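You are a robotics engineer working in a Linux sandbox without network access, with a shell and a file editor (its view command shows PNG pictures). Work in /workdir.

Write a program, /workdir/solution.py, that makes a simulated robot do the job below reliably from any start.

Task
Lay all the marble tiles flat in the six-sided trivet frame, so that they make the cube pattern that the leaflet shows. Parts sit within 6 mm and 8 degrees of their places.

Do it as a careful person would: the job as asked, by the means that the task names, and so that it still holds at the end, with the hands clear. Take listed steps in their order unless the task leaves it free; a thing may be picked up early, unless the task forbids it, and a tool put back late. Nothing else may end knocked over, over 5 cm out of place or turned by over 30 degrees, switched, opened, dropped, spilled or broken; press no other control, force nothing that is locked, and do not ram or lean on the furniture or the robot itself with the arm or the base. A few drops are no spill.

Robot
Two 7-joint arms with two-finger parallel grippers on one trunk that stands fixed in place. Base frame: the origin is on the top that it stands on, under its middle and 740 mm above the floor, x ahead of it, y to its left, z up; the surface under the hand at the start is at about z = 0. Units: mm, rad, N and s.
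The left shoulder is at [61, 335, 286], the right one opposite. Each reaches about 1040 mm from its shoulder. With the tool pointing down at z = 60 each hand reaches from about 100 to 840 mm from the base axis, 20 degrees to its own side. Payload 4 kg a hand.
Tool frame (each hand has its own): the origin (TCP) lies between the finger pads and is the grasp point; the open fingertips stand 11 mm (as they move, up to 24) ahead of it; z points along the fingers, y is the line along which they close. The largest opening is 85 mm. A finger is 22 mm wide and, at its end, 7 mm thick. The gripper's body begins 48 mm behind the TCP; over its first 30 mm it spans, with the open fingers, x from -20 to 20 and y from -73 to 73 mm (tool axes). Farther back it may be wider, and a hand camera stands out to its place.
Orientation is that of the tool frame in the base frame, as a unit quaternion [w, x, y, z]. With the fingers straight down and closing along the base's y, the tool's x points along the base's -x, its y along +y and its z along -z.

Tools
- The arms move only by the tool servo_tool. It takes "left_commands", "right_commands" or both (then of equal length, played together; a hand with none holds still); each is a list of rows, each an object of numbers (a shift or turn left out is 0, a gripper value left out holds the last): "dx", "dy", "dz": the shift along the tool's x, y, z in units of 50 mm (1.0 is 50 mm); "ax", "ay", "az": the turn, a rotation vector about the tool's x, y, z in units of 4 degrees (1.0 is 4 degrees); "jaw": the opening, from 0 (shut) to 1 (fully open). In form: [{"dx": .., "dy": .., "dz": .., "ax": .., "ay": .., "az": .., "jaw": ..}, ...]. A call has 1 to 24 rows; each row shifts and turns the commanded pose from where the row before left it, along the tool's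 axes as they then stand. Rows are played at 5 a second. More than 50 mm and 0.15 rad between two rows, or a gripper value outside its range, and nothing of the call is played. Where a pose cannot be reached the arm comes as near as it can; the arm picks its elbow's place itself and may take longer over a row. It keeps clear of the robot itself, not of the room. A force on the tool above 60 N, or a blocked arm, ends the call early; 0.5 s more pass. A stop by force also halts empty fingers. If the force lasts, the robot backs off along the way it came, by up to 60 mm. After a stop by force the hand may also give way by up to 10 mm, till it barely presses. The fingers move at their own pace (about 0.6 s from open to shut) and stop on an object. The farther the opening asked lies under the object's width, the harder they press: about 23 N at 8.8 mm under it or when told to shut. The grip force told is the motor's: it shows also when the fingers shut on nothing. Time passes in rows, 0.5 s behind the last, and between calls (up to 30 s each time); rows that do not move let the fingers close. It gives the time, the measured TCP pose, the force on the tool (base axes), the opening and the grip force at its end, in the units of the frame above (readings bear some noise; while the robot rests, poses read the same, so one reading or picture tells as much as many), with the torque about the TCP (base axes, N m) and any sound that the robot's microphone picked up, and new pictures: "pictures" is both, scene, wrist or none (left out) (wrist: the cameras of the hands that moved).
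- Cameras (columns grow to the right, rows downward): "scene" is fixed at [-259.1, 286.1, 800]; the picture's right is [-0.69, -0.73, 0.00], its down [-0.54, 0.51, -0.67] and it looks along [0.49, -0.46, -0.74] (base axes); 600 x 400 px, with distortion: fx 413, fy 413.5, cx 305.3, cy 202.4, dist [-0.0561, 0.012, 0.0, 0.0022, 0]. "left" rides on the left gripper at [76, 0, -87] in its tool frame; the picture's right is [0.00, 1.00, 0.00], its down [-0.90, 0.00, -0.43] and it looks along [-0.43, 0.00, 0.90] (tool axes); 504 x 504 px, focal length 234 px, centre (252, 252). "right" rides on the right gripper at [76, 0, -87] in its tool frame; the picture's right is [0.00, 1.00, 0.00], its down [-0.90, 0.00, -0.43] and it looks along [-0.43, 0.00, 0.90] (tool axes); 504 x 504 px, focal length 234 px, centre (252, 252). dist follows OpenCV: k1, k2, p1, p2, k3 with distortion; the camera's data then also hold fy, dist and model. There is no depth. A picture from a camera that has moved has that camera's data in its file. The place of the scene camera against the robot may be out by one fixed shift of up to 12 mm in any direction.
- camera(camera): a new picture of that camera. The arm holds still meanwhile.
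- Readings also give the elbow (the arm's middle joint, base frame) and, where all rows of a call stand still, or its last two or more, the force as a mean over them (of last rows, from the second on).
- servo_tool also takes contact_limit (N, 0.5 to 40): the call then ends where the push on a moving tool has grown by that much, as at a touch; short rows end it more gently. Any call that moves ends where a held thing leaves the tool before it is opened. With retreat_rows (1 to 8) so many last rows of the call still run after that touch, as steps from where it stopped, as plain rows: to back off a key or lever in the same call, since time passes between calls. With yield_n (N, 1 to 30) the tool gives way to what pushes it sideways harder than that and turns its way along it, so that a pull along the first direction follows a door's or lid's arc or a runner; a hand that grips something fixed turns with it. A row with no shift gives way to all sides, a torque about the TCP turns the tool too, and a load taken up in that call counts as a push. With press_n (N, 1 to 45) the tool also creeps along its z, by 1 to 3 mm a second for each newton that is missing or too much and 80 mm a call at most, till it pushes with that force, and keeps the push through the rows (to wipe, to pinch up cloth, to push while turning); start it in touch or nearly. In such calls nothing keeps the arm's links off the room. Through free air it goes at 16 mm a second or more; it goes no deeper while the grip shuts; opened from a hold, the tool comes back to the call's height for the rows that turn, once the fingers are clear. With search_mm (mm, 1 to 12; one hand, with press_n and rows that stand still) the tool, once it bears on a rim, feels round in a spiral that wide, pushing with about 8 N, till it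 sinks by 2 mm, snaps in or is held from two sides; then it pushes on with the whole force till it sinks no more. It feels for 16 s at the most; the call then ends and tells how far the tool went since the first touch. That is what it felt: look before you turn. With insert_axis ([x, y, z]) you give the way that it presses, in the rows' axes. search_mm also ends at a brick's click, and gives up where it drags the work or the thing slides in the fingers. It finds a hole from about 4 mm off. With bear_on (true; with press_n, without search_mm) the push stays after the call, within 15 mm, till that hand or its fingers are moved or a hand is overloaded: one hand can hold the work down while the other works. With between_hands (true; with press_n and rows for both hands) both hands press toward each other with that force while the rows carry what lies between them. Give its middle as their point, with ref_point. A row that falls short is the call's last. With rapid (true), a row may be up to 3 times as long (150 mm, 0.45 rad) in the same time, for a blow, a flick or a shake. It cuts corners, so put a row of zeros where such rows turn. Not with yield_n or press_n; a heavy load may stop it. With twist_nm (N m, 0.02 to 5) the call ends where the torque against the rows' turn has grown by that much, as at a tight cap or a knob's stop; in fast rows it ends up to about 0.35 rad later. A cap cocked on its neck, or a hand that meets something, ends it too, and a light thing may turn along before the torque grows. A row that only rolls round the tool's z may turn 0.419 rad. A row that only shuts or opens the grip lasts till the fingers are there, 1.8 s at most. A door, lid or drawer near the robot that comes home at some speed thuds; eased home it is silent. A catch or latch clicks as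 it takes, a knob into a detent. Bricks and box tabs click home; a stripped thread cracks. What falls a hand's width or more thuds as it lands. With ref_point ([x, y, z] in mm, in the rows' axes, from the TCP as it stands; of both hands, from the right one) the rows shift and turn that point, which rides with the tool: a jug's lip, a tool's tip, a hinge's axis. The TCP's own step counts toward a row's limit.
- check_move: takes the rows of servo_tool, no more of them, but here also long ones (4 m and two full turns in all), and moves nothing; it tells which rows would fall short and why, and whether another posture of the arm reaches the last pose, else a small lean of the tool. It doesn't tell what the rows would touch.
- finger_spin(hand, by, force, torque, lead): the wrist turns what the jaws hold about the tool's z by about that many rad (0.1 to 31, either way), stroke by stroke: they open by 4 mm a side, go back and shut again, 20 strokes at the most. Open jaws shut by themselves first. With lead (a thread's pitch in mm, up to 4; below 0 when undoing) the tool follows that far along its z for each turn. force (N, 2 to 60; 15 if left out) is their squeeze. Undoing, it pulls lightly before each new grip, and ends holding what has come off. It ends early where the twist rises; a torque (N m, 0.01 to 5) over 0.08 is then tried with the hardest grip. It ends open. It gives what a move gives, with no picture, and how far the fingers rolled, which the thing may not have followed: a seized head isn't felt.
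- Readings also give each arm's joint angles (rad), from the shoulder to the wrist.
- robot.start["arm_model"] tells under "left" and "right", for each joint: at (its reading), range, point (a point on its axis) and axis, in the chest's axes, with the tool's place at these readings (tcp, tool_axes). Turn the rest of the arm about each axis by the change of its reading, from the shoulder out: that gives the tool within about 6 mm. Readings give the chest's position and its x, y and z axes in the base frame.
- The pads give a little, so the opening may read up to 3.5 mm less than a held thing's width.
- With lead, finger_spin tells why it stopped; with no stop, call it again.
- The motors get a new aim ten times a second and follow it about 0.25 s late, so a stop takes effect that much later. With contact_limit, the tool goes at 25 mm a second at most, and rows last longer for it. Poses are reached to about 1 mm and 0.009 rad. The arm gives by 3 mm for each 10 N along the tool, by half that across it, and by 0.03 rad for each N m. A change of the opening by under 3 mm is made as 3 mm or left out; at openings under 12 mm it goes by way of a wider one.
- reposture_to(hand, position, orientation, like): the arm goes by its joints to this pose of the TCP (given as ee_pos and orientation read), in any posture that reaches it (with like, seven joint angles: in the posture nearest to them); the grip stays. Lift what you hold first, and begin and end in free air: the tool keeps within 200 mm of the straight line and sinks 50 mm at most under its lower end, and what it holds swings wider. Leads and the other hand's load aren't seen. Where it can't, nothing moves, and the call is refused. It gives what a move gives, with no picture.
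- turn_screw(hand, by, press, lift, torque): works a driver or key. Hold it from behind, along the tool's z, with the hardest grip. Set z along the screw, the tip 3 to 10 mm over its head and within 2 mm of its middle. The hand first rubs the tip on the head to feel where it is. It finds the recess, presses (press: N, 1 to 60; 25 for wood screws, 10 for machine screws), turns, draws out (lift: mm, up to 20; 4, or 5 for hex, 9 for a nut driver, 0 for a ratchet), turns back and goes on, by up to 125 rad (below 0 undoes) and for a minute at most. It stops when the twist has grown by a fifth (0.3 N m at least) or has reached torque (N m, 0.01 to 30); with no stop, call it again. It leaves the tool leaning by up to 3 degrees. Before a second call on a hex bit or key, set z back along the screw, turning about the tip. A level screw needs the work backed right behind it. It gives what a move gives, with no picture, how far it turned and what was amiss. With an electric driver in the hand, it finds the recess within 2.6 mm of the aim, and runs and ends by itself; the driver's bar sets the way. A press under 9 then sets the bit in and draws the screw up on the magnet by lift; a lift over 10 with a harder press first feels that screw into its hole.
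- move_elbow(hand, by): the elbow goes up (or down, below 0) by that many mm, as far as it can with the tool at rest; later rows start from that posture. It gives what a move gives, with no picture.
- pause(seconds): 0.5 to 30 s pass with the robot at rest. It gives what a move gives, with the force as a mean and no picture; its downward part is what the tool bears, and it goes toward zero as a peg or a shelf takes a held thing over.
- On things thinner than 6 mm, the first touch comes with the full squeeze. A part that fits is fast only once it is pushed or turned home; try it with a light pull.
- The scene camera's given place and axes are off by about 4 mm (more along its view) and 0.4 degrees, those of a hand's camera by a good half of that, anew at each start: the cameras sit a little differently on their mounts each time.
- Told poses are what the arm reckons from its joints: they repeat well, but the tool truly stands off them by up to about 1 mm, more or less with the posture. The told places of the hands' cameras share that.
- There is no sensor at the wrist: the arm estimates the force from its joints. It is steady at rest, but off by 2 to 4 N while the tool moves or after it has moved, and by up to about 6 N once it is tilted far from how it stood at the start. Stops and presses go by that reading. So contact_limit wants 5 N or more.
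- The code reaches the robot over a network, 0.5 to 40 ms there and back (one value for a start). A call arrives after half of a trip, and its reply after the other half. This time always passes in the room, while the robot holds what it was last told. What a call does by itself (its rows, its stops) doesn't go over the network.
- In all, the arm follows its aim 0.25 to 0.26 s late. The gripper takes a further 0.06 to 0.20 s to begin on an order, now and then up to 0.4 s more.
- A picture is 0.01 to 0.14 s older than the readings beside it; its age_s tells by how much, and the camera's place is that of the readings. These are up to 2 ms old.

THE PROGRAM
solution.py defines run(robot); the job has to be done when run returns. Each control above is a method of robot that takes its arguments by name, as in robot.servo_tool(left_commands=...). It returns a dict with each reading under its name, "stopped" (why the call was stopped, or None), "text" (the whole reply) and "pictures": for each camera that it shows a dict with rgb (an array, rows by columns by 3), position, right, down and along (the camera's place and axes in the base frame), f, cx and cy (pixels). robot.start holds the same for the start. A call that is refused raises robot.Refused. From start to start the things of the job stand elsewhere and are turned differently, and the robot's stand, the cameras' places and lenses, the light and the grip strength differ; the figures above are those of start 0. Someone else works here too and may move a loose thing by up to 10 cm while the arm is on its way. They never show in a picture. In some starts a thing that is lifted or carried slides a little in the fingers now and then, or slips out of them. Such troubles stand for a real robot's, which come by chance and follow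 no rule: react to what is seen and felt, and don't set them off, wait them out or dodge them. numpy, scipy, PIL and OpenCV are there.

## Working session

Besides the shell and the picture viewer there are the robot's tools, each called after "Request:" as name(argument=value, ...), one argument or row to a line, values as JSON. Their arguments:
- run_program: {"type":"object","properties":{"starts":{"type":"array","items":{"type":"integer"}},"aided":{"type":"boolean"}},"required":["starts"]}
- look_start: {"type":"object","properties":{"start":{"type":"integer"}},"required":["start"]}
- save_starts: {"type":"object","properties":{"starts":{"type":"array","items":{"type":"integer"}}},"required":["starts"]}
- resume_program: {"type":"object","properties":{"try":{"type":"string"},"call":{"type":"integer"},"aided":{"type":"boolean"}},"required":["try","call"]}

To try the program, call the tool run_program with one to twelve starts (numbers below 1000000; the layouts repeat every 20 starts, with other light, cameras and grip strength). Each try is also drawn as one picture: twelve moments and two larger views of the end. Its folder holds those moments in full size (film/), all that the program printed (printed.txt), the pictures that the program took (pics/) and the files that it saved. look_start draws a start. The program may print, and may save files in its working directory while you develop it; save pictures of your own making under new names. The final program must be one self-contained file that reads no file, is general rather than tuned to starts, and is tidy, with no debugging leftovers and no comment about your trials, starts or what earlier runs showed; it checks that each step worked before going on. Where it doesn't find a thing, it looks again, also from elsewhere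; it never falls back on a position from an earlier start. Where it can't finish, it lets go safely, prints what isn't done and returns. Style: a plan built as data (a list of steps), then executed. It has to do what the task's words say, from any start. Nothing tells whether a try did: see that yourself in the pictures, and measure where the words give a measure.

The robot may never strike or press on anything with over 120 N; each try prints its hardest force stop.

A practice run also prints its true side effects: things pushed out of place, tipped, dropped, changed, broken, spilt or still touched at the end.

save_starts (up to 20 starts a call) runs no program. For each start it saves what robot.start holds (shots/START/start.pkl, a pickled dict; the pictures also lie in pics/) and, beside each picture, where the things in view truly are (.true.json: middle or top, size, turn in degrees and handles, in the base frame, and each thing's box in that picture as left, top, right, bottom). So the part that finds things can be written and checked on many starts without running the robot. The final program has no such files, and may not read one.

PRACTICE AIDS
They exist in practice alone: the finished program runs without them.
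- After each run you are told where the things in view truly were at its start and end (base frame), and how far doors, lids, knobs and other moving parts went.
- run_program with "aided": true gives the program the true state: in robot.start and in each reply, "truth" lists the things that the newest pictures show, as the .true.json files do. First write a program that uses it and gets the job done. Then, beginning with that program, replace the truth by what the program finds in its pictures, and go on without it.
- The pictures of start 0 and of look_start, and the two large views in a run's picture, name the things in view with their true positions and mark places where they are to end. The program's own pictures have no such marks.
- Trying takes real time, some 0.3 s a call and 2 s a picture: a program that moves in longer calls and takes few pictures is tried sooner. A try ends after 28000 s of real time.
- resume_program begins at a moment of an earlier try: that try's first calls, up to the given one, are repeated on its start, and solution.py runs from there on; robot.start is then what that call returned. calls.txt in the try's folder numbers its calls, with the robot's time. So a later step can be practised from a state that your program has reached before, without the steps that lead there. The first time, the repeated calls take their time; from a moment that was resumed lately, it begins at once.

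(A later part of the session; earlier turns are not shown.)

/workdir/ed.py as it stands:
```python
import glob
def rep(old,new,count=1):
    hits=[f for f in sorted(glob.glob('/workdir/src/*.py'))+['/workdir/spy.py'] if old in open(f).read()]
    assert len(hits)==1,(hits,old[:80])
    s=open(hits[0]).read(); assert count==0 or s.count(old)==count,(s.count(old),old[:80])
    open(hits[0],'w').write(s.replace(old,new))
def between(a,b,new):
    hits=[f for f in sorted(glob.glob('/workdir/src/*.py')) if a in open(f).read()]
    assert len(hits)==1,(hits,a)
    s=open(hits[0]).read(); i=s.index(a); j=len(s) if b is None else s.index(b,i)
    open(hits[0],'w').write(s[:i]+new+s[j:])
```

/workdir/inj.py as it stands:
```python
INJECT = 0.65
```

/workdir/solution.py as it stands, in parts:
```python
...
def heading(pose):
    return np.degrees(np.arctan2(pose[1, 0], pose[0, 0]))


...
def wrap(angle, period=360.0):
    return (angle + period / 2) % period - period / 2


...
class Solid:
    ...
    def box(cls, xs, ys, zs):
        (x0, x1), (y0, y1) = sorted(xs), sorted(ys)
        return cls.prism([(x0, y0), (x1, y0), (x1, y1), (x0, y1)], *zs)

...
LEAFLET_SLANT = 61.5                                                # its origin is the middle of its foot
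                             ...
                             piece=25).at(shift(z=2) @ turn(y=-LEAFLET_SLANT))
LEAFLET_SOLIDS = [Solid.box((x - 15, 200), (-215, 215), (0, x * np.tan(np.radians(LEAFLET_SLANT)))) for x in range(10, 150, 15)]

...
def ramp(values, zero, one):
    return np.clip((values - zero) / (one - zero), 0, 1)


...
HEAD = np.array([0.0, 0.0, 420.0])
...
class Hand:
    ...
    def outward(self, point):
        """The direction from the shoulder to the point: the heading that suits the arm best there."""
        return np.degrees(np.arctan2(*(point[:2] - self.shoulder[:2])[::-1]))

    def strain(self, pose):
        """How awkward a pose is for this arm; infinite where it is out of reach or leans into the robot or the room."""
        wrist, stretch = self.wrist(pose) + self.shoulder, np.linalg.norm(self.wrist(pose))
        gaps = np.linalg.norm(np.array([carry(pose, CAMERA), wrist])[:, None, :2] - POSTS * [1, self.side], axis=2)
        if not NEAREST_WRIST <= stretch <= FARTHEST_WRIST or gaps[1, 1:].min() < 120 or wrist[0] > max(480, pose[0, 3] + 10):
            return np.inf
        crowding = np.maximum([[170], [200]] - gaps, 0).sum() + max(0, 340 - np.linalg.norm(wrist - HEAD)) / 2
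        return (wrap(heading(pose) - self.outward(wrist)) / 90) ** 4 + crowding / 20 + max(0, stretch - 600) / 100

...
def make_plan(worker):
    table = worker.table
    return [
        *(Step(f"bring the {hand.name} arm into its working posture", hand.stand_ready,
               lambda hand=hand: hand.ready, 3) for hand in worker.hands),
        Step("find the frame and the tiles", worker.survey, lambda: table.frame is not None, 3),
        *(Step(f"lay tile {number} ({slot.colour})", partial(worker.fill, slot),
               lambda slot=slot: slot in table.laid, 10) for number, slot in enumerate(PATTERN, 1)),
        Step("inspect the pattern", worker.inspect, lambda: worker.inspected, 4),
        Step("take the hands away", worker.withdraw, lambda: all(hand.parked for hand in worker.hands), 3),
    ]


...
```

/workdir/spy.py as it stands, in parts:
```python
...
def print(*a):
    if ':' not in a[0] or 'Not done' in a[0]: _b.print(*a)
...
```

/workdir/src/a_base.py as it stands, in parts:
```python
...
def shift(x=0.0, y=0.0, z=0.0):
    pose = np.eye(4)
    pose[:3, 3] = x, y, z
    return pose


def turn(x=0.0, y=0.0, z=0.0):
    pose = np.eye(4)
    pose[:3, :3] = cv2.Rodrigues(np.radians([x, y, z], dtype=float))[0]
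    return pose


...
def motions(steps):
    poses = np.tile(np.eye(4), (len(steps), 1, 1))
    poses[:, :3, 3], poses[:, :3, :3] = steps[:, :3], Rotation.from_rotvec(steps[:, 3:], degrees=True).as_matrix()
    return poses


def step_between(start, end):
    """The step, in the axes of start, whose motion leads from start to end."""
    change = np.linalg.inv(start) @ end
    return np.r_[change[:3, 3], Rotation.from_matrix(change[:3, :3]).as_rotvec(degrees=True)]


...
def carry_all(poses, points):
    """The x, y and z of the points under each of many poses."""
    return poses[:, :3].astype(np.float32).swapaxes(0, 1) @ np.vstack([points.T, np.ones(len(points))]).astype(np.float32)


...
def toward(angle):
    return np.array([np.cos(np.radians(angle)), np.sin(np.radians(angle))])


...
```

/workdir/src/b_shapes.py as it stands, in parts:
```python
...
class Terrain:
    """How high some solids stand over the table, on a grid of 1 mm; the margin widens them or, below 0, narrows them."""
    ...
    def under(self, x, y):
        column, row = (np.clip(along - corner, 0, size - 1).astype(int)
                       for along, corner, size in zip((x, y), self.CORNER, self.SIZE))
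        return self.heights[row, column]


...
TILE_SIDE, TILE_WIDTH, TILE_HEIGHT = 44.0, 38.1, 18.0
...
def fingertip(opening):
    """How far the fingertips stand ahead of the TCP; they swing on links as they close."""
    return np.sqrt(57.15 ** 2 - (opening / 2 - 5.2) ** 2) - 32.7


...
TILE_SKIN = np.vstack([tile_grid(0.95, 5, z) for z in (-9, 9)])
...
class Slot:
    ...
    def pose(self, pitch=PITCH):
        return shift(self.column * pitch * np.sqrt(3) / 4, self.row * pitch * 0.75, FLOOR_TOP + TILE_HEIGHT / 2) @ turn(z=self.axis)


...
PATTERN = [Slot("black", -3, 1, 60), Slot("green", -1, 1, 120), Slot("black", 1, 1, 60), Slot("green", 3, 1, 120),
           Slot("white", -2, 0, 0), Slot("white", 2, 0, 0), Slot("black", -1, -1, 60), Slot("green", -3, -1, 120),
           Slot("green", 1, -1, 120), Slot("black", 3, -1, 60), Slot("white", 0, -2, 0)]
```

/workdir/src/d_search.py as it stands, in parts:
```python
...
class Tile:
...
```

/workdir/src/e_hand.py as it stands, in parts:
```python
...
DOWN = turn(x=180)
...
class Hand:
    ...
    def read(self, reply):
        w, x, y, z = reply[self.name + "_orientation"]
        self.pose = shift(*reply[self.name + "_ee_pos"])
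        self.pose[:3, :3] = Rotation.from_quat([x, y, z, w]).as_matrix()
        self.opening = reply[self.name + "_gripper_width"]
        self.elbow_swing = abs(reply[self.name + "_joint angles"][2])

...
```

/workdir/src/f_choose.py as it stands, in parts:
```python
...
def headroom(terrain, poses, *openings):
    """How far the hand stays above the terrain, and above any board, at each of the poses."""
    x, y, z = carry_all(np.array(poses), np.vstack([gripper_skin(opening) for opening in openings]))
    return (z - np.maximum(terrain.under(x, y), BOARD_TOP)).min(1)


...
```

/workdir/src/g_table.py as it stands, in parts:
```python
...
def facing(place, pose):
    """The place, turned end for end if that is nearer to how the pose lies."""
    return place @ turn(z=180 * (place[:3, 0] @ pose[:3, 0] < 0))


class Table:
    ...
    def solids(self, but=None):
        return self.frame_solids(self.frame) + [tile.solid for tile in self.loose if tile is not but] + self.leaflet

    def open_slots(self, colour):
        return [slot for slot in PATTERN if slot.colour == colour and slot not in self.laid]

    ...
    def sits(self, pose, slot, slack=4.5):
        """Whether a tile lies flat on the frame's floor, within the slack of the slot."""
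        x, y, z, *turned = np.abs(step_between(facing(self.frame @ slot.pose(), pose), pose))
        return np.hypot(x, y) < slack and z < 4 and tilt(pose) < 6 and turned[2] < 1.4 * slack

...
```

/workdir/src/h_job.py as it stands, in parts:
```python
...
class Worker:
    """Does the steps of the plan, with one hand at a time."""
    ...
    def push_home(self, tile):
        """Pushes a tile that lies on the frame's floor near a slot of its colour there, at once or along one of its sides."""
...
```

```bash
cd /workdir && cat > e4.py <<'E'
from ed import *
rep('''Solid.box((x - 15, 200), (-215, 215), (0, x * np.tan(np.radians(LEAFLET_SLANT)))) for x in range(10, 150, 15)]''',
'''Solid.box((x - 15, 200), (-215, 215), (0, max(65, x * np.tan(np.radians(LEAFLET_SLANT)))))
                  for x in (10, *range(50, 150, 15))]''')
rep(' or gaps[1, 1:].min() < 120 or',' or')
rep('''        crowding = np.maximum([[170], [200]] - gaps, 0).sum() + max(0, 340 - np.linalg.norm(wrist - HEAD)) / 2
        return (wrap(heading(pose) - self.outward(wrist)) / 90) ** 4 + crowding / 20 + max(0, stretch - 600) / 100''',
'''        crowding = np.maximum([[170], [200]] - gaps, 0).sum() / 20 + 8 * ramp(gaps[1, 1:].min(), 140, 115)
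        crowding += max(0, 340 - np.linalg.norm(wrist - HEAD)) / 40
        return (wrap(heading(pose) - self.outward(wrist)) / 90) ** 4 + crowding + max(0, stretch - 600) / 100''')
rep('slot in table.laid, 10)','slot in table.laid, 12)')
E
python e4.py; cat > mk.sh <<'E'
#!/bin/sh
# mk.sh [extra files]: dev build;  mk.sh final: the final build
cd /workdir
if [ "$1" = final ]; then cat src/*.py | grep -v '# DEV$' > solution.py; else cat src/*.py "$@" spy.py > solution.py; fi
python -m py_compile solution.py
E
./mk.sh final; python -m pyflakes solution.py 2>&1 | head; grep -n "note(\|STATE" solution.py; ./mk.sh inj.py; cat ev.py lg.sh
```

```text
python3.13: No module named pyflakes
import sys,re,glob
for f in sorted(glob.glob(f'runs/{sys.argv[1]}*/log.txt')):
    out=[];cur=None
    for n,l in enumerate(open(f),1):
        if l.startswith('FILL'):
            k=l
            if k!=cur: cur=k; out.append(f"\n  [{n}]{l.split(chr(39))[1][0]}{','.join(re.findall(r'-?[0-9]+',l)[:2])}:")
        elif l.startswith('PICK'): m=re.search(r'tilt (\d+)',l); out.append('P'+(m[1] if m[1]!='0' else ''))
        elif l.startswith('PUSH'): out.append('push')
        elif l.startswith('PUT'): out.append('put')
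        elif l.startswith('INJ'): out.append('INJ')
        elif l.startswith('survey'): out.append('survey')
        elif l.startswith('MISHAP'):
            for key,s in (('slipped','slip'),('was sent','!go'),('gripped','!nogrip'),('lie flat','!flat'),('was seen','!gone'),('two sides','!width'),('is seen','!none'),('frame isn','!frame'),('into its','!insert'),('blocked','!blocked'),('stuck','!stuck'),('','!'+l[7:60].strip())):
                if key in l:
                    if not(s=='slip' and out[-1]=='INJ'): out.append(s)
                    break
    lines=[x for x in ' '.join(out).split('\n') if not re.fullmatch(r'\s*\S+: P( INJ| slip)?( P\d*| push)?\s*',x) and x.strip()!='survey']
    print(f.split('/')[1],'inj',out.count('INJ'),'slips',out.count('slip'),*[x[:170] for x in lines[:int(sys.argv[2]) if len(sys.argv)>2 else 6]],sep=' |')
#!/bin/sh
# lg.sh run from to [filter]
sed -n "$2,$3p" runs/$1/log.txt | grep -vE "${4:-^xxx}" | sed -E "s/Slot\(colour='(.)[a-z]*', column=(-?.), row=(-?.), axis=[0-9]*\)/\1\2,\3/; s/ J \[[^]]*\] [0-9.]*s//; s/\.0\b//g; s/ +/ /g; s/\((left|right) hand\): the force on the tool changed.*/TOUCH/; s/, / /g" | cut -c1-${W:-150}
```

Request:
run_program(
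  starts=[2,4,5,9,10,12],
  aided=true,
)

```text
start 2: the program ran to its end; ended at 1673 s after 1075 calls; force stops 0; side effects: none; picture: runs/011_start2/film.png
truly, at the start (base frame, mm): trivet frame middle [345.0, 81.0, 16.0], turned -84.0 degrees; white marble tile middle [347.0, 382.0, 17.0], turned -87.0 degrees; white marble tile middle [344.0, 272.0, 17.0], turned -87.0 degrees; white marble tile middle [419.0, 270.0, 17.0], turned -92.0 degrees; green marble tile middle [275.0, 418.0, 17.0], turned -75.0 degrees; green marble tile middle [249.0, -134.0, 17.0], turned 177.0 degrees; green marble tile middle [264.0, -214.0, 17.0], turned -93.0 degrees; green marble tile middle [445.0, 368.0, 17.0], turned 26.0 degrees; black marble tile middle [339.0, -214.0, 17.0], turned -90.0 degrees; black marble tile middle [262.0, 246.0, 17.0], turned -76.0 degrees; black marble tile middle [422.0, -194.0, 17.0], turned -80.0 degrees; black marble tile middle [366.0, -105.0, 17.0], turned 22.0 degrees; second tile board middle [339.0, -159.0, 4.0], turned -90.0 degrees; trivet leaflet middle [617.0, 109.0, 133.0], turned -87.0 degrees; first tile board middle [345.0, 327.0, 4.0], turned -92.0 degrees
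truly, at the end (base frame, mm): trivet frame middle [345.0, 81.0, 16.0], turned -84.0 degrees; white marble tile middle [347.0, 382.0, 17.0], turned -87.0 degrees; white marble tile middle [344.0, 272.0, 17.0], turned -87.0 degrees; white marble tile middle [419.0, 270.0, 17.0], turned -92.0 degrees; green marble tile middle [275.0, 418.0, 17.0], turned -75.0 degrees; green marble tile middle [249.0, -134.0, 17.0], turned 177.0 degrees; green marble tile middle [264.0, -214.0, 17.0], turned -93.0 degrees; green marble tile middle [372.0, 102.0, 23.0], turned 35.0 degrees; black marble tile middle [339.0, -214.0, 17.0], turned -90.0 degrees; black marble tile middle [262.0, 246.0, 17.0], turned -76.0 degrees; black marble tile middle [422.0, -194.0, 17.0], turned -80.0 degrees; black marble tile middle [373.0, 142.0, 23.0], turned -24.0 degrees; first tile board middle [345.0, 327.0, 4.0], turned -92.0 degrees; second tile board middle [339.0, -159.0, 4.0], turned -90.0 degrees
Not done: lay tile 2 (green); lay tile 3 (black); lay tile 4 (green); lay tile 5 (white); lay tile 6 (white); lay tile 7 (black); lay tile 8 (green); lay tile 9 (green); lay tile 10 (black); lay tile 11 (white)

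start 4: the program ran to its end; ended at 1200 s after 687 calls; force stops 0; side effects: none; picture: runs/011_start4/film.png
truly, at the start (base frame, mm): trivet frame middle [325.0, 37.0, 16.0], turned 3.0 degrees; white marble tile middle [285.0, 307.0, 17.0], turned 92.0 degrees; white marble tile middle [276.0, 208.0, 17.0], turned 97.0 degrees; white marble tile middle [370.0, 210.0, 17.0], turned -90.0 degrees; green marble tile middle [220.0, 320.0, 17.0], turned -93.0 degrees; green marble tile middle [200.0, -110.0, 17.0], turned 17.0 degrees; green marble tile middle [370.0, 320.0, 17.0], turned -91.0 degrees; black marble tile middle [343.0, -271.0, 17.0], turned 37.0 degrees; black marble tile middle [185.0, 243.0, 17.0], turned -171.0 degrees; black marble tile middle [295.0, -150.0, 17.0], turned -83.0 degrees; black marble tile middle [370.0, -150.0, 17.0], turned -86.0 degrees; trivet leaflet middle [564.0, 57.0, 133.0], turned -92.0 degrees; first tile board middle [295.0, 265.0, 4.0], turned -90.0 degrees; second tile board middle [295.0, -205.0, 4.0], turned -90.0 degrees
truly, at the end (base frame, mm): trivet frame middle [325.0, 37.0, 16.0], turned 3.0 degrees; white marble tile middle [285.0, 307.0, 17.0], turned 92.0 degrees; white marble tile middle [285.0, 37.0, 23.0], turned -176.0 degrees; white marble tile middle [364.0, 39.0, 23.0], turned 3.0 degrees; green marble tile middle [269.0, 0.0, 23.0], turned -57.0 degrees; green marble tile middle [382.0, 74.0, 23.0], turned -57.0 degrees; green marble tile middle [345.0, 5.0, 23.0], turned 123.0 degrees; green marble tile middle [303.0, 71.0, 23.0], turned -57.0 degrees; black marble tile middle [307.0, 4.0, 23.0], turned 63.0 degrees; black marble tile middle [376.0, 17.0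, 41.0], turned -121.0 degrees; black marble tile middle [265.0, 69.0, 23.0], turned -118.0 degrees; black marble tile middle [342.0, 72.0, 23.0], turned -117.0 degrees; first tile board middle [295.0, 265.0, 4.0], turned -90.0 degrees; second tile board middle [295.0, -205.0, 4.0], turned -90.0 degrees
Not done: lay tile 6 (white); lay tile 10 (black); lay tile 11 (white)

start 5: the program ran to its end; ended at 1394 s after 878 calls; force stops 0; side effects: none; picture: runs/011_start5/film.png
truly, at the start (base frame, mm): trivet frame middle [189.0, 75.0, 16.0], turned 178.0 degrees; white marble tile middle [245.0, 370.0, 17.0], turned -85.0 degrees; white marble tile middle [245.0, 260.0, 17.0], turned -86.0 degrees; white marble tile middle [320.0, 260.0, 17.0], turned -90.0 degrees; green marble tile middle [170.0, 370.0, 17.0], turned -93.0 degrees; green marble tile middle [166.0, -120.0, 17.0], turned -22.0 degrees; green marble tile middle [158.0, -233.0, 17.0], turned -83.0 degrees; green marble tile middle [332.0, 398.0, 17.0], turned 118.0 degrees; black marble tile middle [249.0, -183.0, 17.0], turned 83.0 degrees; black marble tile middle [170.0, 260.0, 17.0], turned -89.0 degrees; black marble tile middle [343.0, -193.0, 17.0], turned -7.0 degrees; black marble tile middle [320.0, -100.0, 17.0], turned -86.0 degrees; trivet leaflet middle [533.0, 152.0, 133.0], turned -97.0 degrees; first tile board middle [245.0, 315.0, 4.0], turned -90.0 degrees; second tile board middle [245.0, -155.0, 4.0], turned -90.0 degrees
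truly, at the end (base frame, mm): trivet frame middle [189.0, 75.0, 16.0], turned 178.0 degrees; white marble tile middle [245.0, 370.0, 17.0], turned -85.0 degrees; white marble tile middle [226.0, 74.0, 23.0], turned -4.0 degrees; white marble tile middle [320.0, 260.0, 17.0], turned -90.0 degrees; green marble tile middle [170.0, 370.0, 17.0], turned -93.0 degrees; green marble tile middle [207.0, 40.0, 23.0], turned -62.0 degrees; green marble tile middle [130.0, 44.0, 23.0], turned -64.0 degrees; green marble tile middle [292.0, 35.0, 19.0], turned 95.0 degrees; black marble tile middle [249.0, -183.0, 17.0], turned 83.0 degrees; black marble tile middle [170.0, 260.0, 17.0], turned -89.0 degrees; black marble tile middle [169.0, 46.0, 23.0], turned 59.0 degrees; black marble tile middle [246.0, 40.0, 23.0], turned -122.0 degrees; first tile board middle [245.0, 315.0, 4.0], turned -90.0 degrees; second tile board middle [245.0, -155.0, 4.0], turned -90.0 degrees
Not done: lay tile 3 (black); lay tile 6 (white); lay tile 7 (black); lay tile 8 (green); lay tile 9 (green); lay tile 10 (black); lay tile 11 (white)

start 9: the program ran to its end; ended at 2248 s after 1121 calls; force stops 0; side effects: none; picture: runs/011_start9/film.png
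truly, at the start (base frame, mm): trivet frame middle [330.0, 30.0, 16.0], turned -90.0 degrees; white marble tile middle [343.0, 334.0, 17.0], turned -84.0 degrees; white marble tile middle [330.0, 247.0, 17.0], turned 92.0 degrees; white marble tile middle [420.0, 226.0, 17.0], turned -89.0 degrees; green marble tile middle [272.0, 374.0, 17.0], turned -75.0 degrees; green marble tile middle [244.0, -114.0, 17.0], turned -37.0 degrees; green marble tile middle [288.0, -319.0, 17.0], turned -43.0 degrees; green marble tile middle [446.0, 320.0, 17.0], turned 6.0 degrees; black marble tile middle [394.0, -291.0, 17.0], turned 60.0 degrees; black marble tile middle [269.0, 263.0, 17.0], turned -91.0 degrees; black marble tile middle [322.0, -225.0, 17.0], turned 91.0 degrees; black marble tile middle [418.0, -151.0, 17.0], turned -85.0 degrees; first tile board middle [344.0, 279.0, 4.0], turned -89.0 degrees; second tile board middle [344.0, -206.0, 4.0], turned -89.0 degrees; trivet leaflet middle [594.0, 38.0, 133.0], turned -96.0 degrees
truly, at the end (base frame, mm): trivet frame middle [330.0, 30.0, 16.0], turned -90.0 degrees; white marble tile middle [343.0, 334.0, 17.0], turned -84.0 degrees; white marble tile middle [330.0, 69.0, 23.0], turned 90.0 degrees; white marble tile middle [330.0, -8.0, 23.0], turned -89.0 degrees; green marble tile middle [297.0, 89.0, 23.0], turned -149.0 degrees; green marble tile middle [364.0, -28.0, 23.0], turned -150.0 degrees; green marble tile middle [334.0, -387.0, 19.0], turned -104.0 degrees; green marble tile middle [364.0, 50.0, 23.0], turned 30.0 degrees; black marble tile middle [365.0, 11.0, 23.0], turned 150.0 degrees; black marble tile middle [363.0, 88.0, 23.0], turned 150.0 degrees; black marble tile middle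 [355.0, -77.0, 13.0], turned 152.0 degrees; black marble tile middle [296.0, 49.0, 23.0], turned -29.0 degrees; first tile board middle [344.0, 279.0, 4.0], turned -89.0 degrees; second tile board middle [344.0, -206.0, 4.0], turned -89.0 degrees
Not done: lay tile 4 (green); lay tile 9 (green); lay tile 10 (black); lay tile 11 (white)

start 10: the program ran to its end; ended at 710 s after 399 calls; force stops 0; side effects: none; picture: runs/011_start10/film.png
truly, at the start (base frame, mm): trivet frame middle [355.0, 30.0, 16.0], turned -87.0 degrees; white marble tile middle [343.0, 267.0, 17.0], turned -13.0 degrees; white marble tile middle [345.0, 185.0, 17.0], turned -86.0 degrees; white marble tile middle [420.0, 210.0, 17.0], turned -90.0 degrees; green marble tile middle [267.0, 368.0, 17.0], turned -172.0 degrees; green marble tile middle [263.0, -159.0, 17.0], turned -90.0 degrees; green marble tile middle [235.0, -251.0, 17.0], turned 101.0 degrees; green marble tile middle [420.0, 320.0, 17.0], turned -91.0 degrees; black marble tile middle [348.0, -237.0, 17.0], turned 12.0 degrees; black marble tile middle [245.0, 206.0, 17.0], turned -64.0 degrees; black marble tile middle [338.0, -155.0, 17.0], turned -80.0 degrees; black marble tile middle [413.0, -150.0, 17.0], turned -82.0 degrees; first tile board middle [345.0, 265.0, 4.0], turned -90.0 degrees; trivet leaflet middle [626.0, 98.0, 133.0], turned -94.0 degrees; second tile board middle [342.0, -210.0, 4.0], turned -86.0 degrees
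truly, at the end (base frame, mm): trivet frame middle [355.0, 30.0, 16.0], turned -87.0 degrees; white marble tile middle [357.0, -8.0, 23.0], turned -87.0 degrees; white marble tile middle [289.0, 28.0, 23.0], turned -87.0 degrees; white marble tile middle [354.0, 70.0, 23.0], turned -87.0 degrees; green marble tile middle [323.0, 9.0, 23.0], turned -147.0 degrees; green marble tile middle [388.0, 52.0, 23.0], turned -147.0 degrees; green marble tile middle [318.0, 87.0, 23.0], turned 33.0 degrees; green marble tile middle [391.0, -26.0, 23.0], turned -147.0 degrees; black marble tile middle [385.0, 91.0, 23.0], turned -27.0 degrees; black marble tile middle [324.0, -30.0, 23.0], turned -27.0 degrees; black marble tile middle [321.0, 49.0, 23.0], turned -27.0 degrees; black marble tile middle [389.0, 13.0, 23.0], turned -27.0 degrees; first tile board middle [345.0, 265.0, 4.0], turned -90.0 degrees; second tile board middle [342.0, -210.0, 4.0], turned -86.0 degrees
All tiles lie in the frame in the cube pattern.

start 12: the program ran to its end; ended at 619 s after 392 calls; force stops 0; side effects: none; picture: runs/011_start12/film.png
truly, at the start (base frame, mm): trivet frame middle [334.0, 14.0, 16.0], turned -87.0 degrees; white marble tile middle [345.0, 320.0, 17.0], turned -86.0 degrees; white marble tile middle [345.0, 210.0, 17.0], turned -86.0 degrees; white marble tile middle [420.0, 210.0, 17.0], turned -90.0 degrees; green marble tile middle [270.0, 320.0, 17.0], turned -93.0 degrees; green marble tile middle [270.0, -150.0, 17.0], turned -93.0 degrees; green marble tile middle [237.0, -286.0, 17.0], turned 153.0 degrees; green marble tile middle [444.0, 320.0, 17.0], turned 98.0 degrees; black marble tile middle [439.0, -259.0, 17.0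], turned 179.0 degrees; black marble tile middle [274.0, 172.0, 17.0], turned -68.0 degrees; black marble tile middle [348.0, -208.0, 17.0], turned -99.0 degrees; black marble tile middle [330.0, -314.0, 17.0], turned -99.0 degrees; second tile board middle [345.0, -205.0, 4.0], turned -90.0 degrees; trivet leaflet middle [633.0, 89.0, 133.0], turned -96.0 degrees; first tile board middle [345.0, 265.0, 4.0], turned -90.0 degrees
truly, at the end (base frame, mm): trivet frame middle [334.0, 14.0, 16.0], turned -87.0 degrees; white marble tile middle [266.0, 9.0, 23.0], turned -87.0 degrees; white marble tile middle [337.0, -25.0, 23.0], turned -86.0 degrees; white marble tile middle [333.0, 52.0, 23.0], turned -87.0 degrees; green marble tile middle [298.0, 70.0, 23.0], turned -147.0 degrees; green marble tile middle [367.0, 36.0, 23.0], turned -147.0 degrees; green marble tile middle [302.0, -7.0, 23.0], turned -147.0 degrees; green marble tile middle [371.0, -42.0, 23.0], turned 34.0 degrees; black marble tile middle [366.0, 74.0, 23.0], turned 153.0 degrees; black marble tile middle [304.0, -46.0, 23.0], turned -27.0 degrees; black marble tile middle [369.0, -3.0, 23.0], turned -26.0 degrees; black marble tile middle [299.0, 32.0, 23.0], turned -27.0 degrees; first tile board middle [345.0, 265.0, 4.0], turned -90.0 degrees; second tile board middle [345.0, -205.0, 4.0], turned -90.0 degrees
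All tiles lie in the frame in the cube pattern.
```

```bash
cd /workdir; python ev.py 011 6
```

```text
011_start10 |inj |10 |slips |0 |  [266]w2,0: P INJ survey P 
011_start12 |inj |9 |slips |0 |  [260]w-2,0: P INJ P19 !width P  |  [350]w2,0: P19  |  [579]w0,-2: P INJ P9 !width P8
011_start2 |inj |2 |slips |0 |  [94]g-1,1: P INJ push !nogrip !nogrip !nogrip !nogrip !nogrip !nogrip !nogrip !nogrip !nogrip !nogrip  |  [293]b1,1: !nogrip !nogrip !nogrip !nogrip !nogrip !nogrip !nogrip !nogrip !nogrip !nogrip !nogrip !nogrip  |  [467]g3,1: !nogrip !nogrip !nogrip !nogrip !nogrip !nogrip !nogrip !nogrip !nogrip !nogrip !nogrip !nogrip  |  [637]w-2,0: !nogrip !nogrip !nogrip !nogrip !nogrip !nogrip !nogrip !nogrip !nogrip !nogrip !nogrip !nogrip  |  [809]w2,0: !nogrip !nogrip !nogrip !nogrip !nogrip !nogrip !nogrip !nogrip !nogrip !nogrip !nogrip !nogrip  |  [981]b-1,-1: !nogrip !nogrip !nogrip !nogrip !nogrip !nogrip !nogrip !nogrip !nogrip !nogrip !nogrip !nogrip 
011_start4 |inj |9 |slips |0 |  [459]g1,-1: P17 put P INJ P10  |  [533]b3,-1: P INJ survey !nogrip survey  |  [692]w2,0: !nogrip P10 !width P !width !nogrip !nogrip !nogrip !nogrip !nogrip !nogrip !nogrip  |  [923]b3,-1: !nogrip !nogrip !nogrip !nogrip !nogrip !nogrip !nogrip !nogrip !nogrip !nogrip  |  [1107]w0,-2: !nogrip !nogrip !nogrip !nogrip !nogrip !nogrip !nogrip !nogrip !nogrip !nogrip !nogrip !nogrip
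011_start5 |inj |5 |slips |0 |  [154]b1,1: P43 put P INJ  |  [264]w-2,0: P INJ push push  |  [358]b1,1: !nogrip !nogrip !nogrip !nogrip !nogrip !nogrip !nogrip !nogrip !nogrip  |  [511]w2,0: !nogrip !nogrip !nogrip !nogrip !nogrip !nogrip !nogrip !nogrip !nogrip !nogrip !nogrip !nogrip  |  [715]b-1,-1: !nogrip !nogrip !nogrip !nogrip !nogrip !nogrip !nogrip !nogrip !nogrip !nogrip !nogrip !nogrip  |  [923]g-3,-1: !nogrip !nogrip !nogrip !nogrip !nogrip !nogrip !nogrip !nogrip !nogrip !nogrip !nogrip !nogrip 
011_start9 |inj |8 |slips |0 |  [457]g1,-1: P88 !gone P89 put P89 !gone P88 !gone survey !none survey !none survey !none survey P !width P !width survey  |  [821]g-3,-1: P !width P !width survey P !width P16 !width survey !nogrip survey push  |  [1120]g1,-1: P79 !gone survey !none survey !none survey  |  [1273]b3,-1: P12 INJ survey P !width  |  [1393]g3,1: !nogrip !nogrip !nogrip !nogrip !nogrip !nogrip !nogrip !nogrip !nogrip !nogrip  |  [1553]b3,-1: !nogrip !nogrip !nogrip !nogrip !nogrip !nogrip !nogrip !nogrip !nogrip !nogrip 
```

```bash
cd /workdir && ./lg.sh 011_start2 108 175 ' pic [0-9]+$|^   #[0-9]+ [lr] .*w 85'; echo; ./lg.sh 011_start5 290 385 ' pic [0-9]+$|^   #[0-9]+ [lr] '
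```

```text
 #67 l 120 [445.8 368.3 43] F [0.9 -0.2 1.1] w 38.1
 #68 l 123.3 [372.3 100.7 74.2] F [0.4 2 -0.6] w 38.1
 #69 pic 21 ('green' [372 101 48] 36 0)
 held [0.74 0.75 0.91] [ 0.3 0. -0. ] [-0.6 0.3 -0.2] 0
 frame support 0.83
INJECTED
 #70 l 125.2 [371.7 101.1 65.6] F [1 0.8 1.3] w 0
MISHAP lay tile 2 (green) the tile slipped out of the fingers
look around [371. 101.]
 #71 l 127 [371.7 100.9 110.8] F [0.7 0.3 -0.1] w 55.5
 #73 pic 22 ('green' [372 101 23] 34 0)
 frame support 0.78
 cand [370.9 101.2 23.1] 0 0.51 0.72 green [0.39 1. 0. ]
 shows b-3,1 [ 2.4 -1.1 -0. 0. 0. -2.4] 0.78 black [0. 0.02 1. ]
stock 1 [('green' [371 101 23])] Counter()
FILL g-1,1
 #80 check every row is in reach
PUSH [370.9 101.2 23.1] [ 1.9 -2.1 0.1 0. -0. -1.9]
 #81 l 143.8 [376.4 72.2 69.7] F [-0.3 0.2 0.5] w 0
 #82 l 145.3 [376.6 71.8 49.4] F [0.2 1 1.1] w 0
 #83 l 146.6 [377.3 77.5 50.3] F [0.7 -0.3 0.3] w 0
 #84 l 147.3 [377.6 76.3 50.4] F [1.2 0.3 0.5] w 0
 #85 l 148.7 [377.6 76.5 110.3] F [-0.6 0.2 0] w 0
look around [371. 101.]
 #86 l 152.5 [287.1 135.7 223.3] F [2.1 0.3 0.6] w 84.7
 #88 l 155.3 [347.2 180.2 168.2] F [2.5 1.1 0.4] w 84.7
 #90 l 157.6 [361.3 1 203.6] F [1.8 1.6 1.5] w 84.7
 #92 l 160.1 [285.1 208.1 195.7] F [1.3 0.8 1.5] w 84.7
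 frame support 0.79
 cand [370.6 102.3 23.1] 0 0.54 0.79 green [0.42 1. 0. ]
 shows b-3,1 [ 2.4 -0.2 -0. -0. -0. -0.4] 0.79 black [0.38 0.02 1. ]
stock 1 [('green' [371 102 23])] Counter()
FILL g-1,1
MISHAP lay tile 2 (green) no green tile can be gripped
look around [371. 102.]
 #94 l 171 [261.2 173 208] F [2.3 1 -0.3] w 84.7
 #96 l 173.6 [351.9 165.8 145.3] F [-0.5 -0.2 0.2] w 84.7
 #98 l 175.9 [316.9 8.8 219.8] F [0.2 1.5 1.4] w 84.7
 #100 l 177.4 [311.6 168 181.5] F [0.8 -0.5 1.1] w 84.7
 frame support 0.81
 shows b-3,1 [ 2.2 -0. -0. 0. -0. -0.7] 0.81 black [0.06 0.01 1. ]
stock 1 [('green' [370 102 23])] Counter()
FILL g-1,1
MISHAP lay tile 2 (green) no green tile can be gripped
look around [370. 102.]
 #102 l 183.4 [279 221.3 181.8] F [1.4 0.3 1.5] w 84.7
 #104 l 185.1 [310.9 85.7 175.3] F [1.8 -0.8 2] w 84.7
 #106 l 186.8 [365.1 70.2 193.9] F [1 1.7 0.2] w 84.7
 #108 l 188.4 [320 149.9 192.5] F [1.2 0 0.9] w 84.7

 cand [190.8 9.4 35. ] 0 0.38 0.42 white [0.99 0. 0. ]
 cand [189.4 9.6 40.9] 0 0.38 0.42 white [0.98 0. 0. ]
 shows b1,1 [ 0.2 -1.3 0.1 -0. -0. 3. ] 0.69 black [0.01 0. 0.94]
 shows b-3,1 [ 1.1 -0.1 0. 0. -0. 0.2] 0.76 black [0.74 0. 0.99]
 shows g-1,1 [ 1.3 -0.9 -0.1 0. -0. -0.1] 0.84 green [0.66 1. 0. ]
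stock 4 [('green' [292 36 19]) ('white' [228 90 23])] Counter()
FILL w-2,0
 #184 check every row is in reach
PUSH [228.2 90.2 23. ] [ 7.4 13.8 0. -0. 0. -1.9]
look around [228. 90.]
 #191 pic 57 ('white' [223 78 23] -2 0)
 frame support 0.77
 cand [223. 78.7 23.1] 0 0.72 0.86 white [1. 0. 0.]
 cand [186.5 9.2 40.8] 0 0.34 0.46 white [0.86 0. 0.03]
 cand [191.1 8.1 35. ] 0 0.33 0.46 white [1. 0. 0.03]
 cand [192.5 16.7 52.3] 86 0.29 0.47 white [0.98 0. 0.22]
 shows b1,1 [-0. -0.1 0.1 -0. -0. -0.1] 0.71 black [0. 0. 0.94]
 shows b-3,1 [-0.5 -0.7 -0.1 -0. -0. -1.6] 0.68 black [0.37 0. 1. ]
 shows g-1,1 [ 1.3 -0.9 0. 0. -0. -0.3] 0.78 green [0.43 1. 0. ]
stock 4 [('green' [292 36 19]) ('white' [223 79 23])] Counter()
FILL w-2,0
 #202 check every row is in reach
PUSH [223. 78.7 23.1] [2.1 5.8 0.1 0. 0. 0.1]
look around [223. 79.]
 #210 pic 61 ('white' [226 74 23] -4 0)
 frame support 0.79
 cand [225.3 74.8 23.1] 0 0.72 0.94 white [1. 0. 0.]
 cand [188.4 9. 41. ] 0 0.29 0.39 white [0.86 0. 0.09]
 cand [188.1 9.1 41. ] 0 0.28 0.38 white [0.86 0. 0.09]
 shows b1,1 [-5.1 -1.4 0.2 0. -0. -0.2] 0.74 black [0.65 0. 0.9 ]
 shows b-3,1 [-0.7 -1.3 0.1 -0. 0. -0.8] 0.76 black [0.1 0. 0.99]
 shows g-1,1 [-1.1 -1.1 -0. 0. 0. -0.2] 0.87 green [0. 1. 0.]
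 shows w-2,0 [ 2.3 -0.2 0.1 0. -0. -1.4] 0.94 white [1. 0. 0.]
 cand [169.6 48.1 23.2] 0 0.4 0.73 black [0.65 0. 0.89]
 cand [246.7 39. 32.8] 0 0.29 0.64 black [0.1 0. 0.98]
 cand [247.3 41.4 35. ] 0 0.28 0.56 black [0.08 0. 0.99]
stock 4 [('green' [292 36 19]) ('black' [170 48 23])] Counter()
FILL b1,1
MISHAP lay tile 3 (black) no black tile can be gripped
look around [170. 48.]
 frame support 0.78
 shows g3,1 [-0.3 0.3 0.1 0. -0. -2.3] 0.76 green [0.57 1. 0. ]
 shows b-3,1 [ 0. -0.9 0.1 0. -0. 1. ] 0.8 black [0.01 0. 1. ]
 shows g-1,1 [-0.9 -1.1 0.1 -0. 0. -0.3] 0.8 green [0.84 1. 0. ]
 shows w-2,0 [ 2.2 -0.3 0. -0. -0. -1.2] 0.89 white [1. 0. 0.]
stock 4 [('green' [292 36 19]) ('black' [170 45 23])] Counter()
FILL b1,1
MISHAP lay tile 3 (black) no black tile can be gripped
look around [170. 45.]
```

```bash
cd /workdir && cat > t17.py <<'E'
exec(open('dev.py').read())
def note(*a): print(*a)
class R:
    start={f'{s}_{k}':v for s in('left','right') for k,v in (('orientation',[0,1,0,0]),('ee_pos',[300,0,200]),('gripper_width',85),('joint angles',[0]*7))}
W=Worker(R()); T=W.table; T.frame=shift(345,81)@turn(z=-84); T.laid={PATTERN[0]:PATTERN[0].pose()}
t=Tile('green',shift(370.6,102.3,23)@turn(z=35)); T.loose=[t]
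print(step_between(t.pose,facing(T.frame@PATTERN[1].pose(),t.pose)).round(1))
def fr(o):
    print(len(o)); [print(round(x[0],1),x[1].name,x[3][0][:3,3].round(1),x[3][2][:3,3].round(1)) for x in sorted(o,key=lambda x:x[0])[:4]]
W.first_reachable=fr; W.push_home(t)
x,y,z=carry_all(t.pose[None],TILE_SKIN); print((Terrain(T.solids(but=t),-3).under(x,y)-z).max())
E
python t17.py; ./lg.sh 011_start4 533 760 ' pic [0-9]+$|^   #[0-9]+ [lr] |shows.* 0\.[789][0-9]* [wgb]|check every' | head -120
```

```text
[ 5.6 -2.1  0.   0.   0.   1. ]
0
0.0
FILL b3,-1
PICK black [182.9 244. 17.1] tilt 0 right cost 1.3 open 54 lean 12 True
 confirm [ 1.6 -0.5 -0.1 0. 0. -0.3] 0.83 black
 confirm [-0.4 0.1 0.2 0. 0. 0.8] 0.75 black
INJECTED
MISHAP lay tile 10 (black) the tile slipped out of the fingers
look around [385. 7.]
 #320 pic 105 ('black' [376 17 41] -121 0)
 frame support 0.71
 cand [374.9 18. 41. ] 0 0.45 0.78 black [0.02 0. 0.97]
 cand [384.5 6.3 17. ] 0 0.41 0.88 black [0. 0. 1.]
 cand [414.8 23.7 13.4] 86 0.3 0.43 black [0. 0. 1.]
 cand [375.5 -32.1 25.2] 75 0.3 0.51 None [0. 0. 0.72]
 cand [414.4 31.7 24.6] 89 0.29 0.47 None [0. 0. 0.65]
 cand [326.1 -28.8 23.1] 0 0.28 0.61 None [0. 0. 0.31]
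 cand [372.4 -36. 14.1] 79 0.28 0.57 black [0. 0. 0.9]
 cand [326.1 -28.8 23.2] 0 0.28 0.61 None [0. 0. 0.31]
 shows w2,0 [-0.1 0.2 0.1 0. 0. -0.2] 0.65 None [0.67 0. 0.48]
 shows g1,-1 [ 1.9 0.1 0.1 0. -0. -1. ] 0.63 green [0.17 1. 0.31]
 cand [325.5 104.4 35. ] 0 0.36 0.47 white [1. 0. 0.]
 cand [325.4 104.4 35. ] 0 0.35 0.48 white [1. 0. 0.]
 cand [282.4 33.8 34.9] 0 0.35 0.48 white [1. 0.14 0. ]
 cand [282.4 33.8 34.9] 0 0.35 0.48 white [1. 0.14 0. ]
 cand [361.8 39.6 40.9] 47 0.31 0.49 white [0.88 0.16 0. ]
 cand [361.9 39.6 41. ] 47 0.3 0.49 white [0.88 0.16 0. ]
stock 8 [('black' [389 9 17])] Counter({'white': 1})
look around [385. 7.]
 frame support 0.74
 cand [284. 37. 35.] 0 0.37 0.49 white [1. 0.02 0. ]
 cand [284. 37. 35.] 0 0.37 0.5 white [1. 0.02 0. ]
 cand [325.1 105.2 35. ] 0 0.29 0.45 white [1. 0. 0.01]
 cand [362. 39.7 23.1] 0 0.28 0.71 None [0.65 0. 0.41]
 cand [362. 39.7 23.1] 0 0.28 0.71 None [0.65 0. 0.41]
 cand [319.8 101.7 34.9] 0 0.28 0.5 white [1. 0.16 0. ]
 shows g1,-1 [ 1.9 0.2 0.2 0. -0. -1. ] 0.59 green [0. 1. 0.32]
stock 8 [('black' [390 10 17])] Counter({'white': 1})
 leaflet [467. 61.] -2.5 0.69
 frame support 0.62
 cand [283.2 310.2 32.9] 0 0.42 0.47 white [1. 0. 0.]
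 cand [283.2 310.2 32.9] 0 0.41 0.47 white [1. 0. 0.]
 cand [283.2 310.2 32.9] 0 0.42 0.47 white [1. 0. 0.]
 cand [283.2 310.2 32.9] 0 0.42 0.47 white [1. 0. 0.]
survey [('white' [283 308 17]) ('black' [390 10 17])] Counter({'white': 1})
FILL b3,-1
MISHAP lay tile 10 (black) no black tile can be gripped
look around [390. 10.]
 frame support 0.75
 shows g1,-1 [ 1.6 0.1 -0.1 -0. -0. -0.3] 0.68 green [0. 1. 0.33]
stock 8 [('black' [384 6 17])] Counter({'white': 1})
look around [390. 10.]
 frame support 0.74
 cand [286. 36. 34.9] 0 0.29 0.46 white [1. 0. 0.]
 shows g3,1 [ 1.4 -0.8 -0. -0. 0. 1.4] 0.69 green [0. 1. 0.03]
 shows b1,1 [-1.8 1.6 0.2 0. -0. 2.1] 0.69 black [0. 0. 1.]
 shows g1,-1 [ 2.2 -0.2 0.1 -0. 0. -0.2] 0.69 green [0.4 1. 0.42]
 cand [374.3 17.4 40.9] 0 0.45 0.72 black [0.08 0. 1. ]
 cand [388.9 2.7 16.8] 0 0.37 0.72 None [0. 0. 0.]
 cand [388.9 2.7 16.8] 0 0.37 0.72 None [0. 0. 0.]
 cand [384.6 5.9 16.9] 0 0.34 0.87 black [0. 0. 1.]
 cand [343.5 72. 40.9] 0 0.31 0.48 black [0. 0.16 0.86]
 cand [343.8 72.1 32.9] 0 0.3 0.46 black [0. 0.17 1. ]
stock 8 [('black' [385 6 17])] Counter({'white': 1})
 leaflet [466. 61.] -2.1 0.72
 frame support 0.68
 cand [282.9 309.5 32.9] 0 0.39 0.48 white [0.99 0. 0. ]
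 cand [282.9 309.5 32.9] 0 0.39 0.48 white [0.99 0. 0. ]
 cand [282.9 309.5 32.9] 0 0.39 0.48 white [0.99 0. 0. ]
 cand [282.9 309.6 32.9] 0 0.39 0.48 white [0.99 0. 0. ]
 cand [361.6 39.6 22.9] 0 0.28 0.69 None [0.57 0.01 0.41]
survey [('white' [283 308 17]) ('black' [385 6 17])] Counter({'white': 1})
FILL w2,0
MISHAP lay tile 6 (white) no black tile can be gripped
look around [385. 6.]
 frame support 0.75
 cand [283.7 37. 41. ] 0 0.35 0.47 white [0.97 0.14 0.03]
 cand [283.4 37.2 41. ] 0 0.35 0.44 white [0.99 0.13 0.06]
 cand [361.5 39.8 23.3] 0 0.3 0.67 None [0.7 0. 0.53]
 shows g3,1 [-1.2 -0.4 0.2 0. 0. 1.5] 0.65 green [0.06 0.98 0.07]
 shows g1,-1 [ 0.4 -0.9 0.1 -0. -0. 1.7] 0.69 green [0.39 0.98 0.38]
stock 8 [('black' [383 6 17])] Counter({'white': 1})
look around [385. 6.]
 frame support 0.75
 cand [322.6 104.4 38.8] 10 0.32 0.57 white [0.99 0. 0.06]
 cand [361.4 40. 23.1] 0 0.31 0.75 None [0.74 0. 0.53]
 cand [361.5 39.9 23.1] 0 0.31 0.75 None [0.74 0. 0.53]
 cand [288.4 38.6 34.9] 0 0.3 0.52 white [1. 0.25 0. ]
 cand [280.6 33.4 35. ] 0 0.3 0.49 white [0.99 0.14 0. ]
 shows b1,1 [-0.8 0.5 0.2 0. -0. -1.4] 0.67 black [0.22 0. 0.96]
 shows g1,-1 [ 1.8 -0. 0. 0. 0. -0.2] 0.67 green [0.29 1. 0.3 ]
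stock 8 [('black' [384 6 17]) ('white' [323 104 39])] Counter()
FILL w2,0
PICK white [322.6 104.4 38.8] tilt 10 right cost 0.2 open 54 lean 0 True
 confirm [-4.6 -4.4 -0.5 0.6 2.9 -1.2] 0.91 white
 confirm [-1. 0.3 -3.7 8.1 1.4 0.8] 0.78 white
MISHAP lay tile 6 (white) the fingers didn't close on two sides of the tile
look around [323. 104.]
 frame support 0.76
```

```bash
cd /workdir && cat >> t17.py <<'E'
W.push=lambda tile,goals: print([step_between(tile.pose,g).round(1) for g in goals])
W.push_home(t); print(T.open_slots('green'),[T.sits(t.pose,s,25) for s in PATTERN])
wide=Terrain(T.solids(but=t),1); goal=facing(T.frame@PATTERN[1].pose(),t.pose); step=step_between(t.pose,goal)
x, y, z = carry_all(t.pose @ motions(np.linspace(0, step, 6)), TILE_SKIN); print((Terrain(T.solids(but=t),-3).under(x,y)-z).max(1))
for across in (30,-30,150,-150):
    middle = -TILE_SIDE / 4 * np.sign(np.sin(np.radians(2 * across)))
    finger = (turn(z=across) @ shift(middle, -TILE_WIDTH / 2 - 6.7, 3 + fingertip(0)) @ DOWN); forward = toward(across + 90)
    print(across,forward @ step[:2] / (np.linalg.norm(step[:2])),headroom(wide,[t.pose @ shift(*-3.5 * forward) @ finger, goal @ finger],0),finger[:3,3])
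E
python t17.py; ./lg.sh 011_start9 400 640 ' pic [0-9]+$|^   #[0-9]+ [lr] |shows.* 0\.[789][0-9]* [wgb]|check every|cand.* 0\.[34][0-9]? [a-zN]' | head -90
```

```text
[ 5.6 -2.1  0.   0.   0.   1. ]
0
0.0
[array([ 5.6, -2.1,  0. ,  0. ,  0. ,  1. ]), array([ 4.7, -2.6,  0. ,  0. ,  0. ,  1. ])]
[Slot(colour='green', column=-1, row=1, axis=120), Slot(colour='green', column=3, row=1, axis=120), Slot(colour='green', column=-3, row=-1, axis=120), Slot(colour='green', column=1, row=-1, axis=120)] [np.False_, np.True_, np.False_, np.False_, np.False_, np.False_, np.False_, np.False_, np.False_, np.False_, np.False_]
[0. 0. 0. 0. 0. 0.]
30 -0.7708076320347497 [-6.000002 -6.000002] [  3.34872056 -27.80015415  27.2129379 ]
-30 0.1663132272192248 [-6.000002 -6.000002] [ -3.34872056 -27.80015415  27.2129379 ]
150 -0.16631322721922528 [-6.000002 -6.000002] [ 3.34872056 27.80015415 27.2129379 ]
-150 0.77080763203475 [-6.000002 -6.000002] [-3.34872056 27.80015415 27.2129379 ]
FILL g-3,-1
PICK green [ 287.3 -318.9 16.9] tilt 0 right cost 1.3 open 54 lean 12 True
 confirm [-0.4 -0.8 0. -0. -0. -0.1] 0.92 green
 confirm [-0.2 0.1 0.2 0. -0. -0.1] 0.81 green
INJECTED
MISHAP lay tile 8 (green) the tile slipped out of the fingers
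look around [291. -39.]
 #252 pic 81 ('green' [270 -84 19] -3 90)
 frame support 0.73
 cand [270. -83.8 19. ] 88 0.49 0.72 green [0.01 1. 0.18]
stock 7 [('black' [355 -77 13]) ('green' [270 -84 19])] Counter()
FILL g-3,-1
PICK green [271.9 374.7 16.9] tilt 0 left cost 1.3 open 54 lean 12 True
 confirm [ 1.6 -0.2 0.1 -0. 0. 0.7] 0.86 green
 confirm [-0.2 -0.5 0.1 -0. -0. 0.1] 0.82 green
 #268 pic 87 ('green' [295 91 55] -150 0)
 held [0.75 0.76 0.85] [-0.2 -0. -0.2] [-1. 0.2 -0.1] 0
 frame support 0.77
 #270 pic 88 ('green' [297 89 31] -150 0)
 held [0.61 0.63 0.71] [ 0.1 -0. -0.2] [-1.1 0.4 -0.1] 0
 frame support 0.74
 #273 pic 89 ('green' [297 89 23] -149 0)
 frame support 0.73
FILL g1,-1
PICK green [270. -83.8 18.9] tilt 88 left cost 7.2 open 48 lean 88 False
 confirm [-0.1 0.8 0.4 1. 0.9 -0.1] 0.94 None
MISHAP lay tile 9 (green) the green tile isn't where it was seen
look around [270. -84.]
 frame support 0.81
 cand [270.1 -83.3 20.3] 90 0.42 0.75 green [0.75 1. 0.3 ]
 cand [360.5 -28.4 41. ] 0 0.36 0.5 green [0.38 1. 0.17]
stock 8 [('black' [355 -77 13]) ('green' [270 -83 20])] Counter()
FILL g1,-1
PICK green [270.2 -83.2 20.5] tilt 89 right cost 6.2 open 48 lean 77 False
 confirm [ 0.4 0.5 0.6 -1.9 -2.2 -0.3] 0.92 None
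 confirm [ -0.7 0.1 -0.2 178.5 0.6 1.6] 0.96 green
PUT DOWN [ 334. -398. 32.] -12
look around [ 339. -399.]
 #303 pic 97 ('green' [334 -387 19] -104 90)
 cand [ 333.9 -386.7 18.8] 89 0.5 0.66 green [0. 1. 0.56]
stock 8 [('green' [334 -387 19])] Counter()
FILL g1,-1
PICK green [ 333.9 -386.6 18.6] tilt 89 right cost 8.3 open 54 lean 77 False
 confirm [ 0.2 0.3 0.5 -0.3 0.3 -0.5] 0.85 None
MISHAP lay tile 9 (green) the green tile isn't where it was seen
look around [ 334. -387.]
 cand [ 334.5 -386.4 18.2] 88 0.47 0.62 green [0.14 1. 0.05]
stock 8 [('green' [335 -386 18])] Counter()
FILL g1,-1
PICK green [ 334.6 -386.3 17.9] tilt 88 right cost 8.4 open 54 lean 88 False
 confirm [-1. 0.2 -0.1 0.7 -0.6 0.4] 0.82 None
MISHAP lay tile 9 (green) the green tile isn't where it was seen
look around [ 335. -386.]
 cand [ 333.8 -387.2 19.9] 89 0.47 0.72 green [0.87 1. 0.04]
stock 8 [] Counter({'green': 1})
look around [ 335. -386.]
 cand [ 334.3 -386.7 20.5] 88 0.46 0.65 green [0. 1. 0.11]
stock 8 [] Counter({'green': 1})
 leaflet [500. 48.] -6.3 0.66
 frame support 0.73
 cand [296.8 90.8 32.8] 0 0.3 0.52 green [0.01 1. 0. ]
 cand [ 333.5 -386. 16.9] 90 0.56 0.7 green [0. 1. 0.]
 cand [296.8 90.8 32.8] 0 0.3 0.52 green [0.01 1. 0. ]
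 cand [296.8 90.8 32.8] 0 0.3 0.52 green [0.01 1. 0. ]
survey [('white' [343 335 17]) ('black' [355 -77 13])] Counter({'green': 1})
FILL g1,-1
MISHAP lay tile 9 (green) no green tile is seen
look around [ 335. -386.]
 cand [ 334.2 -387. 18.5] 89 0.48 0.72 green [0.04 1. 0.32]
stock 8 [] Counter({'green': 1})
 leaflet [499. 48.] -6.1 0.76
 frame support 0.75
 cand [296.2 90.6 32.8] 0 0.3 0.52 green [0.01 1. 0. ]
 cand [296.3 90.6 32.8] 0 0.3 0.52 green [0.01 1. 0. ]
 cand [ 333.5 -387.7 18.1] 89 0.56 0.71 green [0. 1. 0.]
 cand [296.2 90.5 32.8] 0 0.31 0.52 green [0.01 1. 0. ]
 cand [296.2 90.5 32.8] 0 0.3 0.52 green [0.01 1. 0. ]
survey [('white' [343 335 17]) ('black' [355 -77 13])] Counter({'green': 1})
FILL g1,-1
MISHAP lay tile 9 (green) no green tile is seen
look around [ 335. -386.]
```

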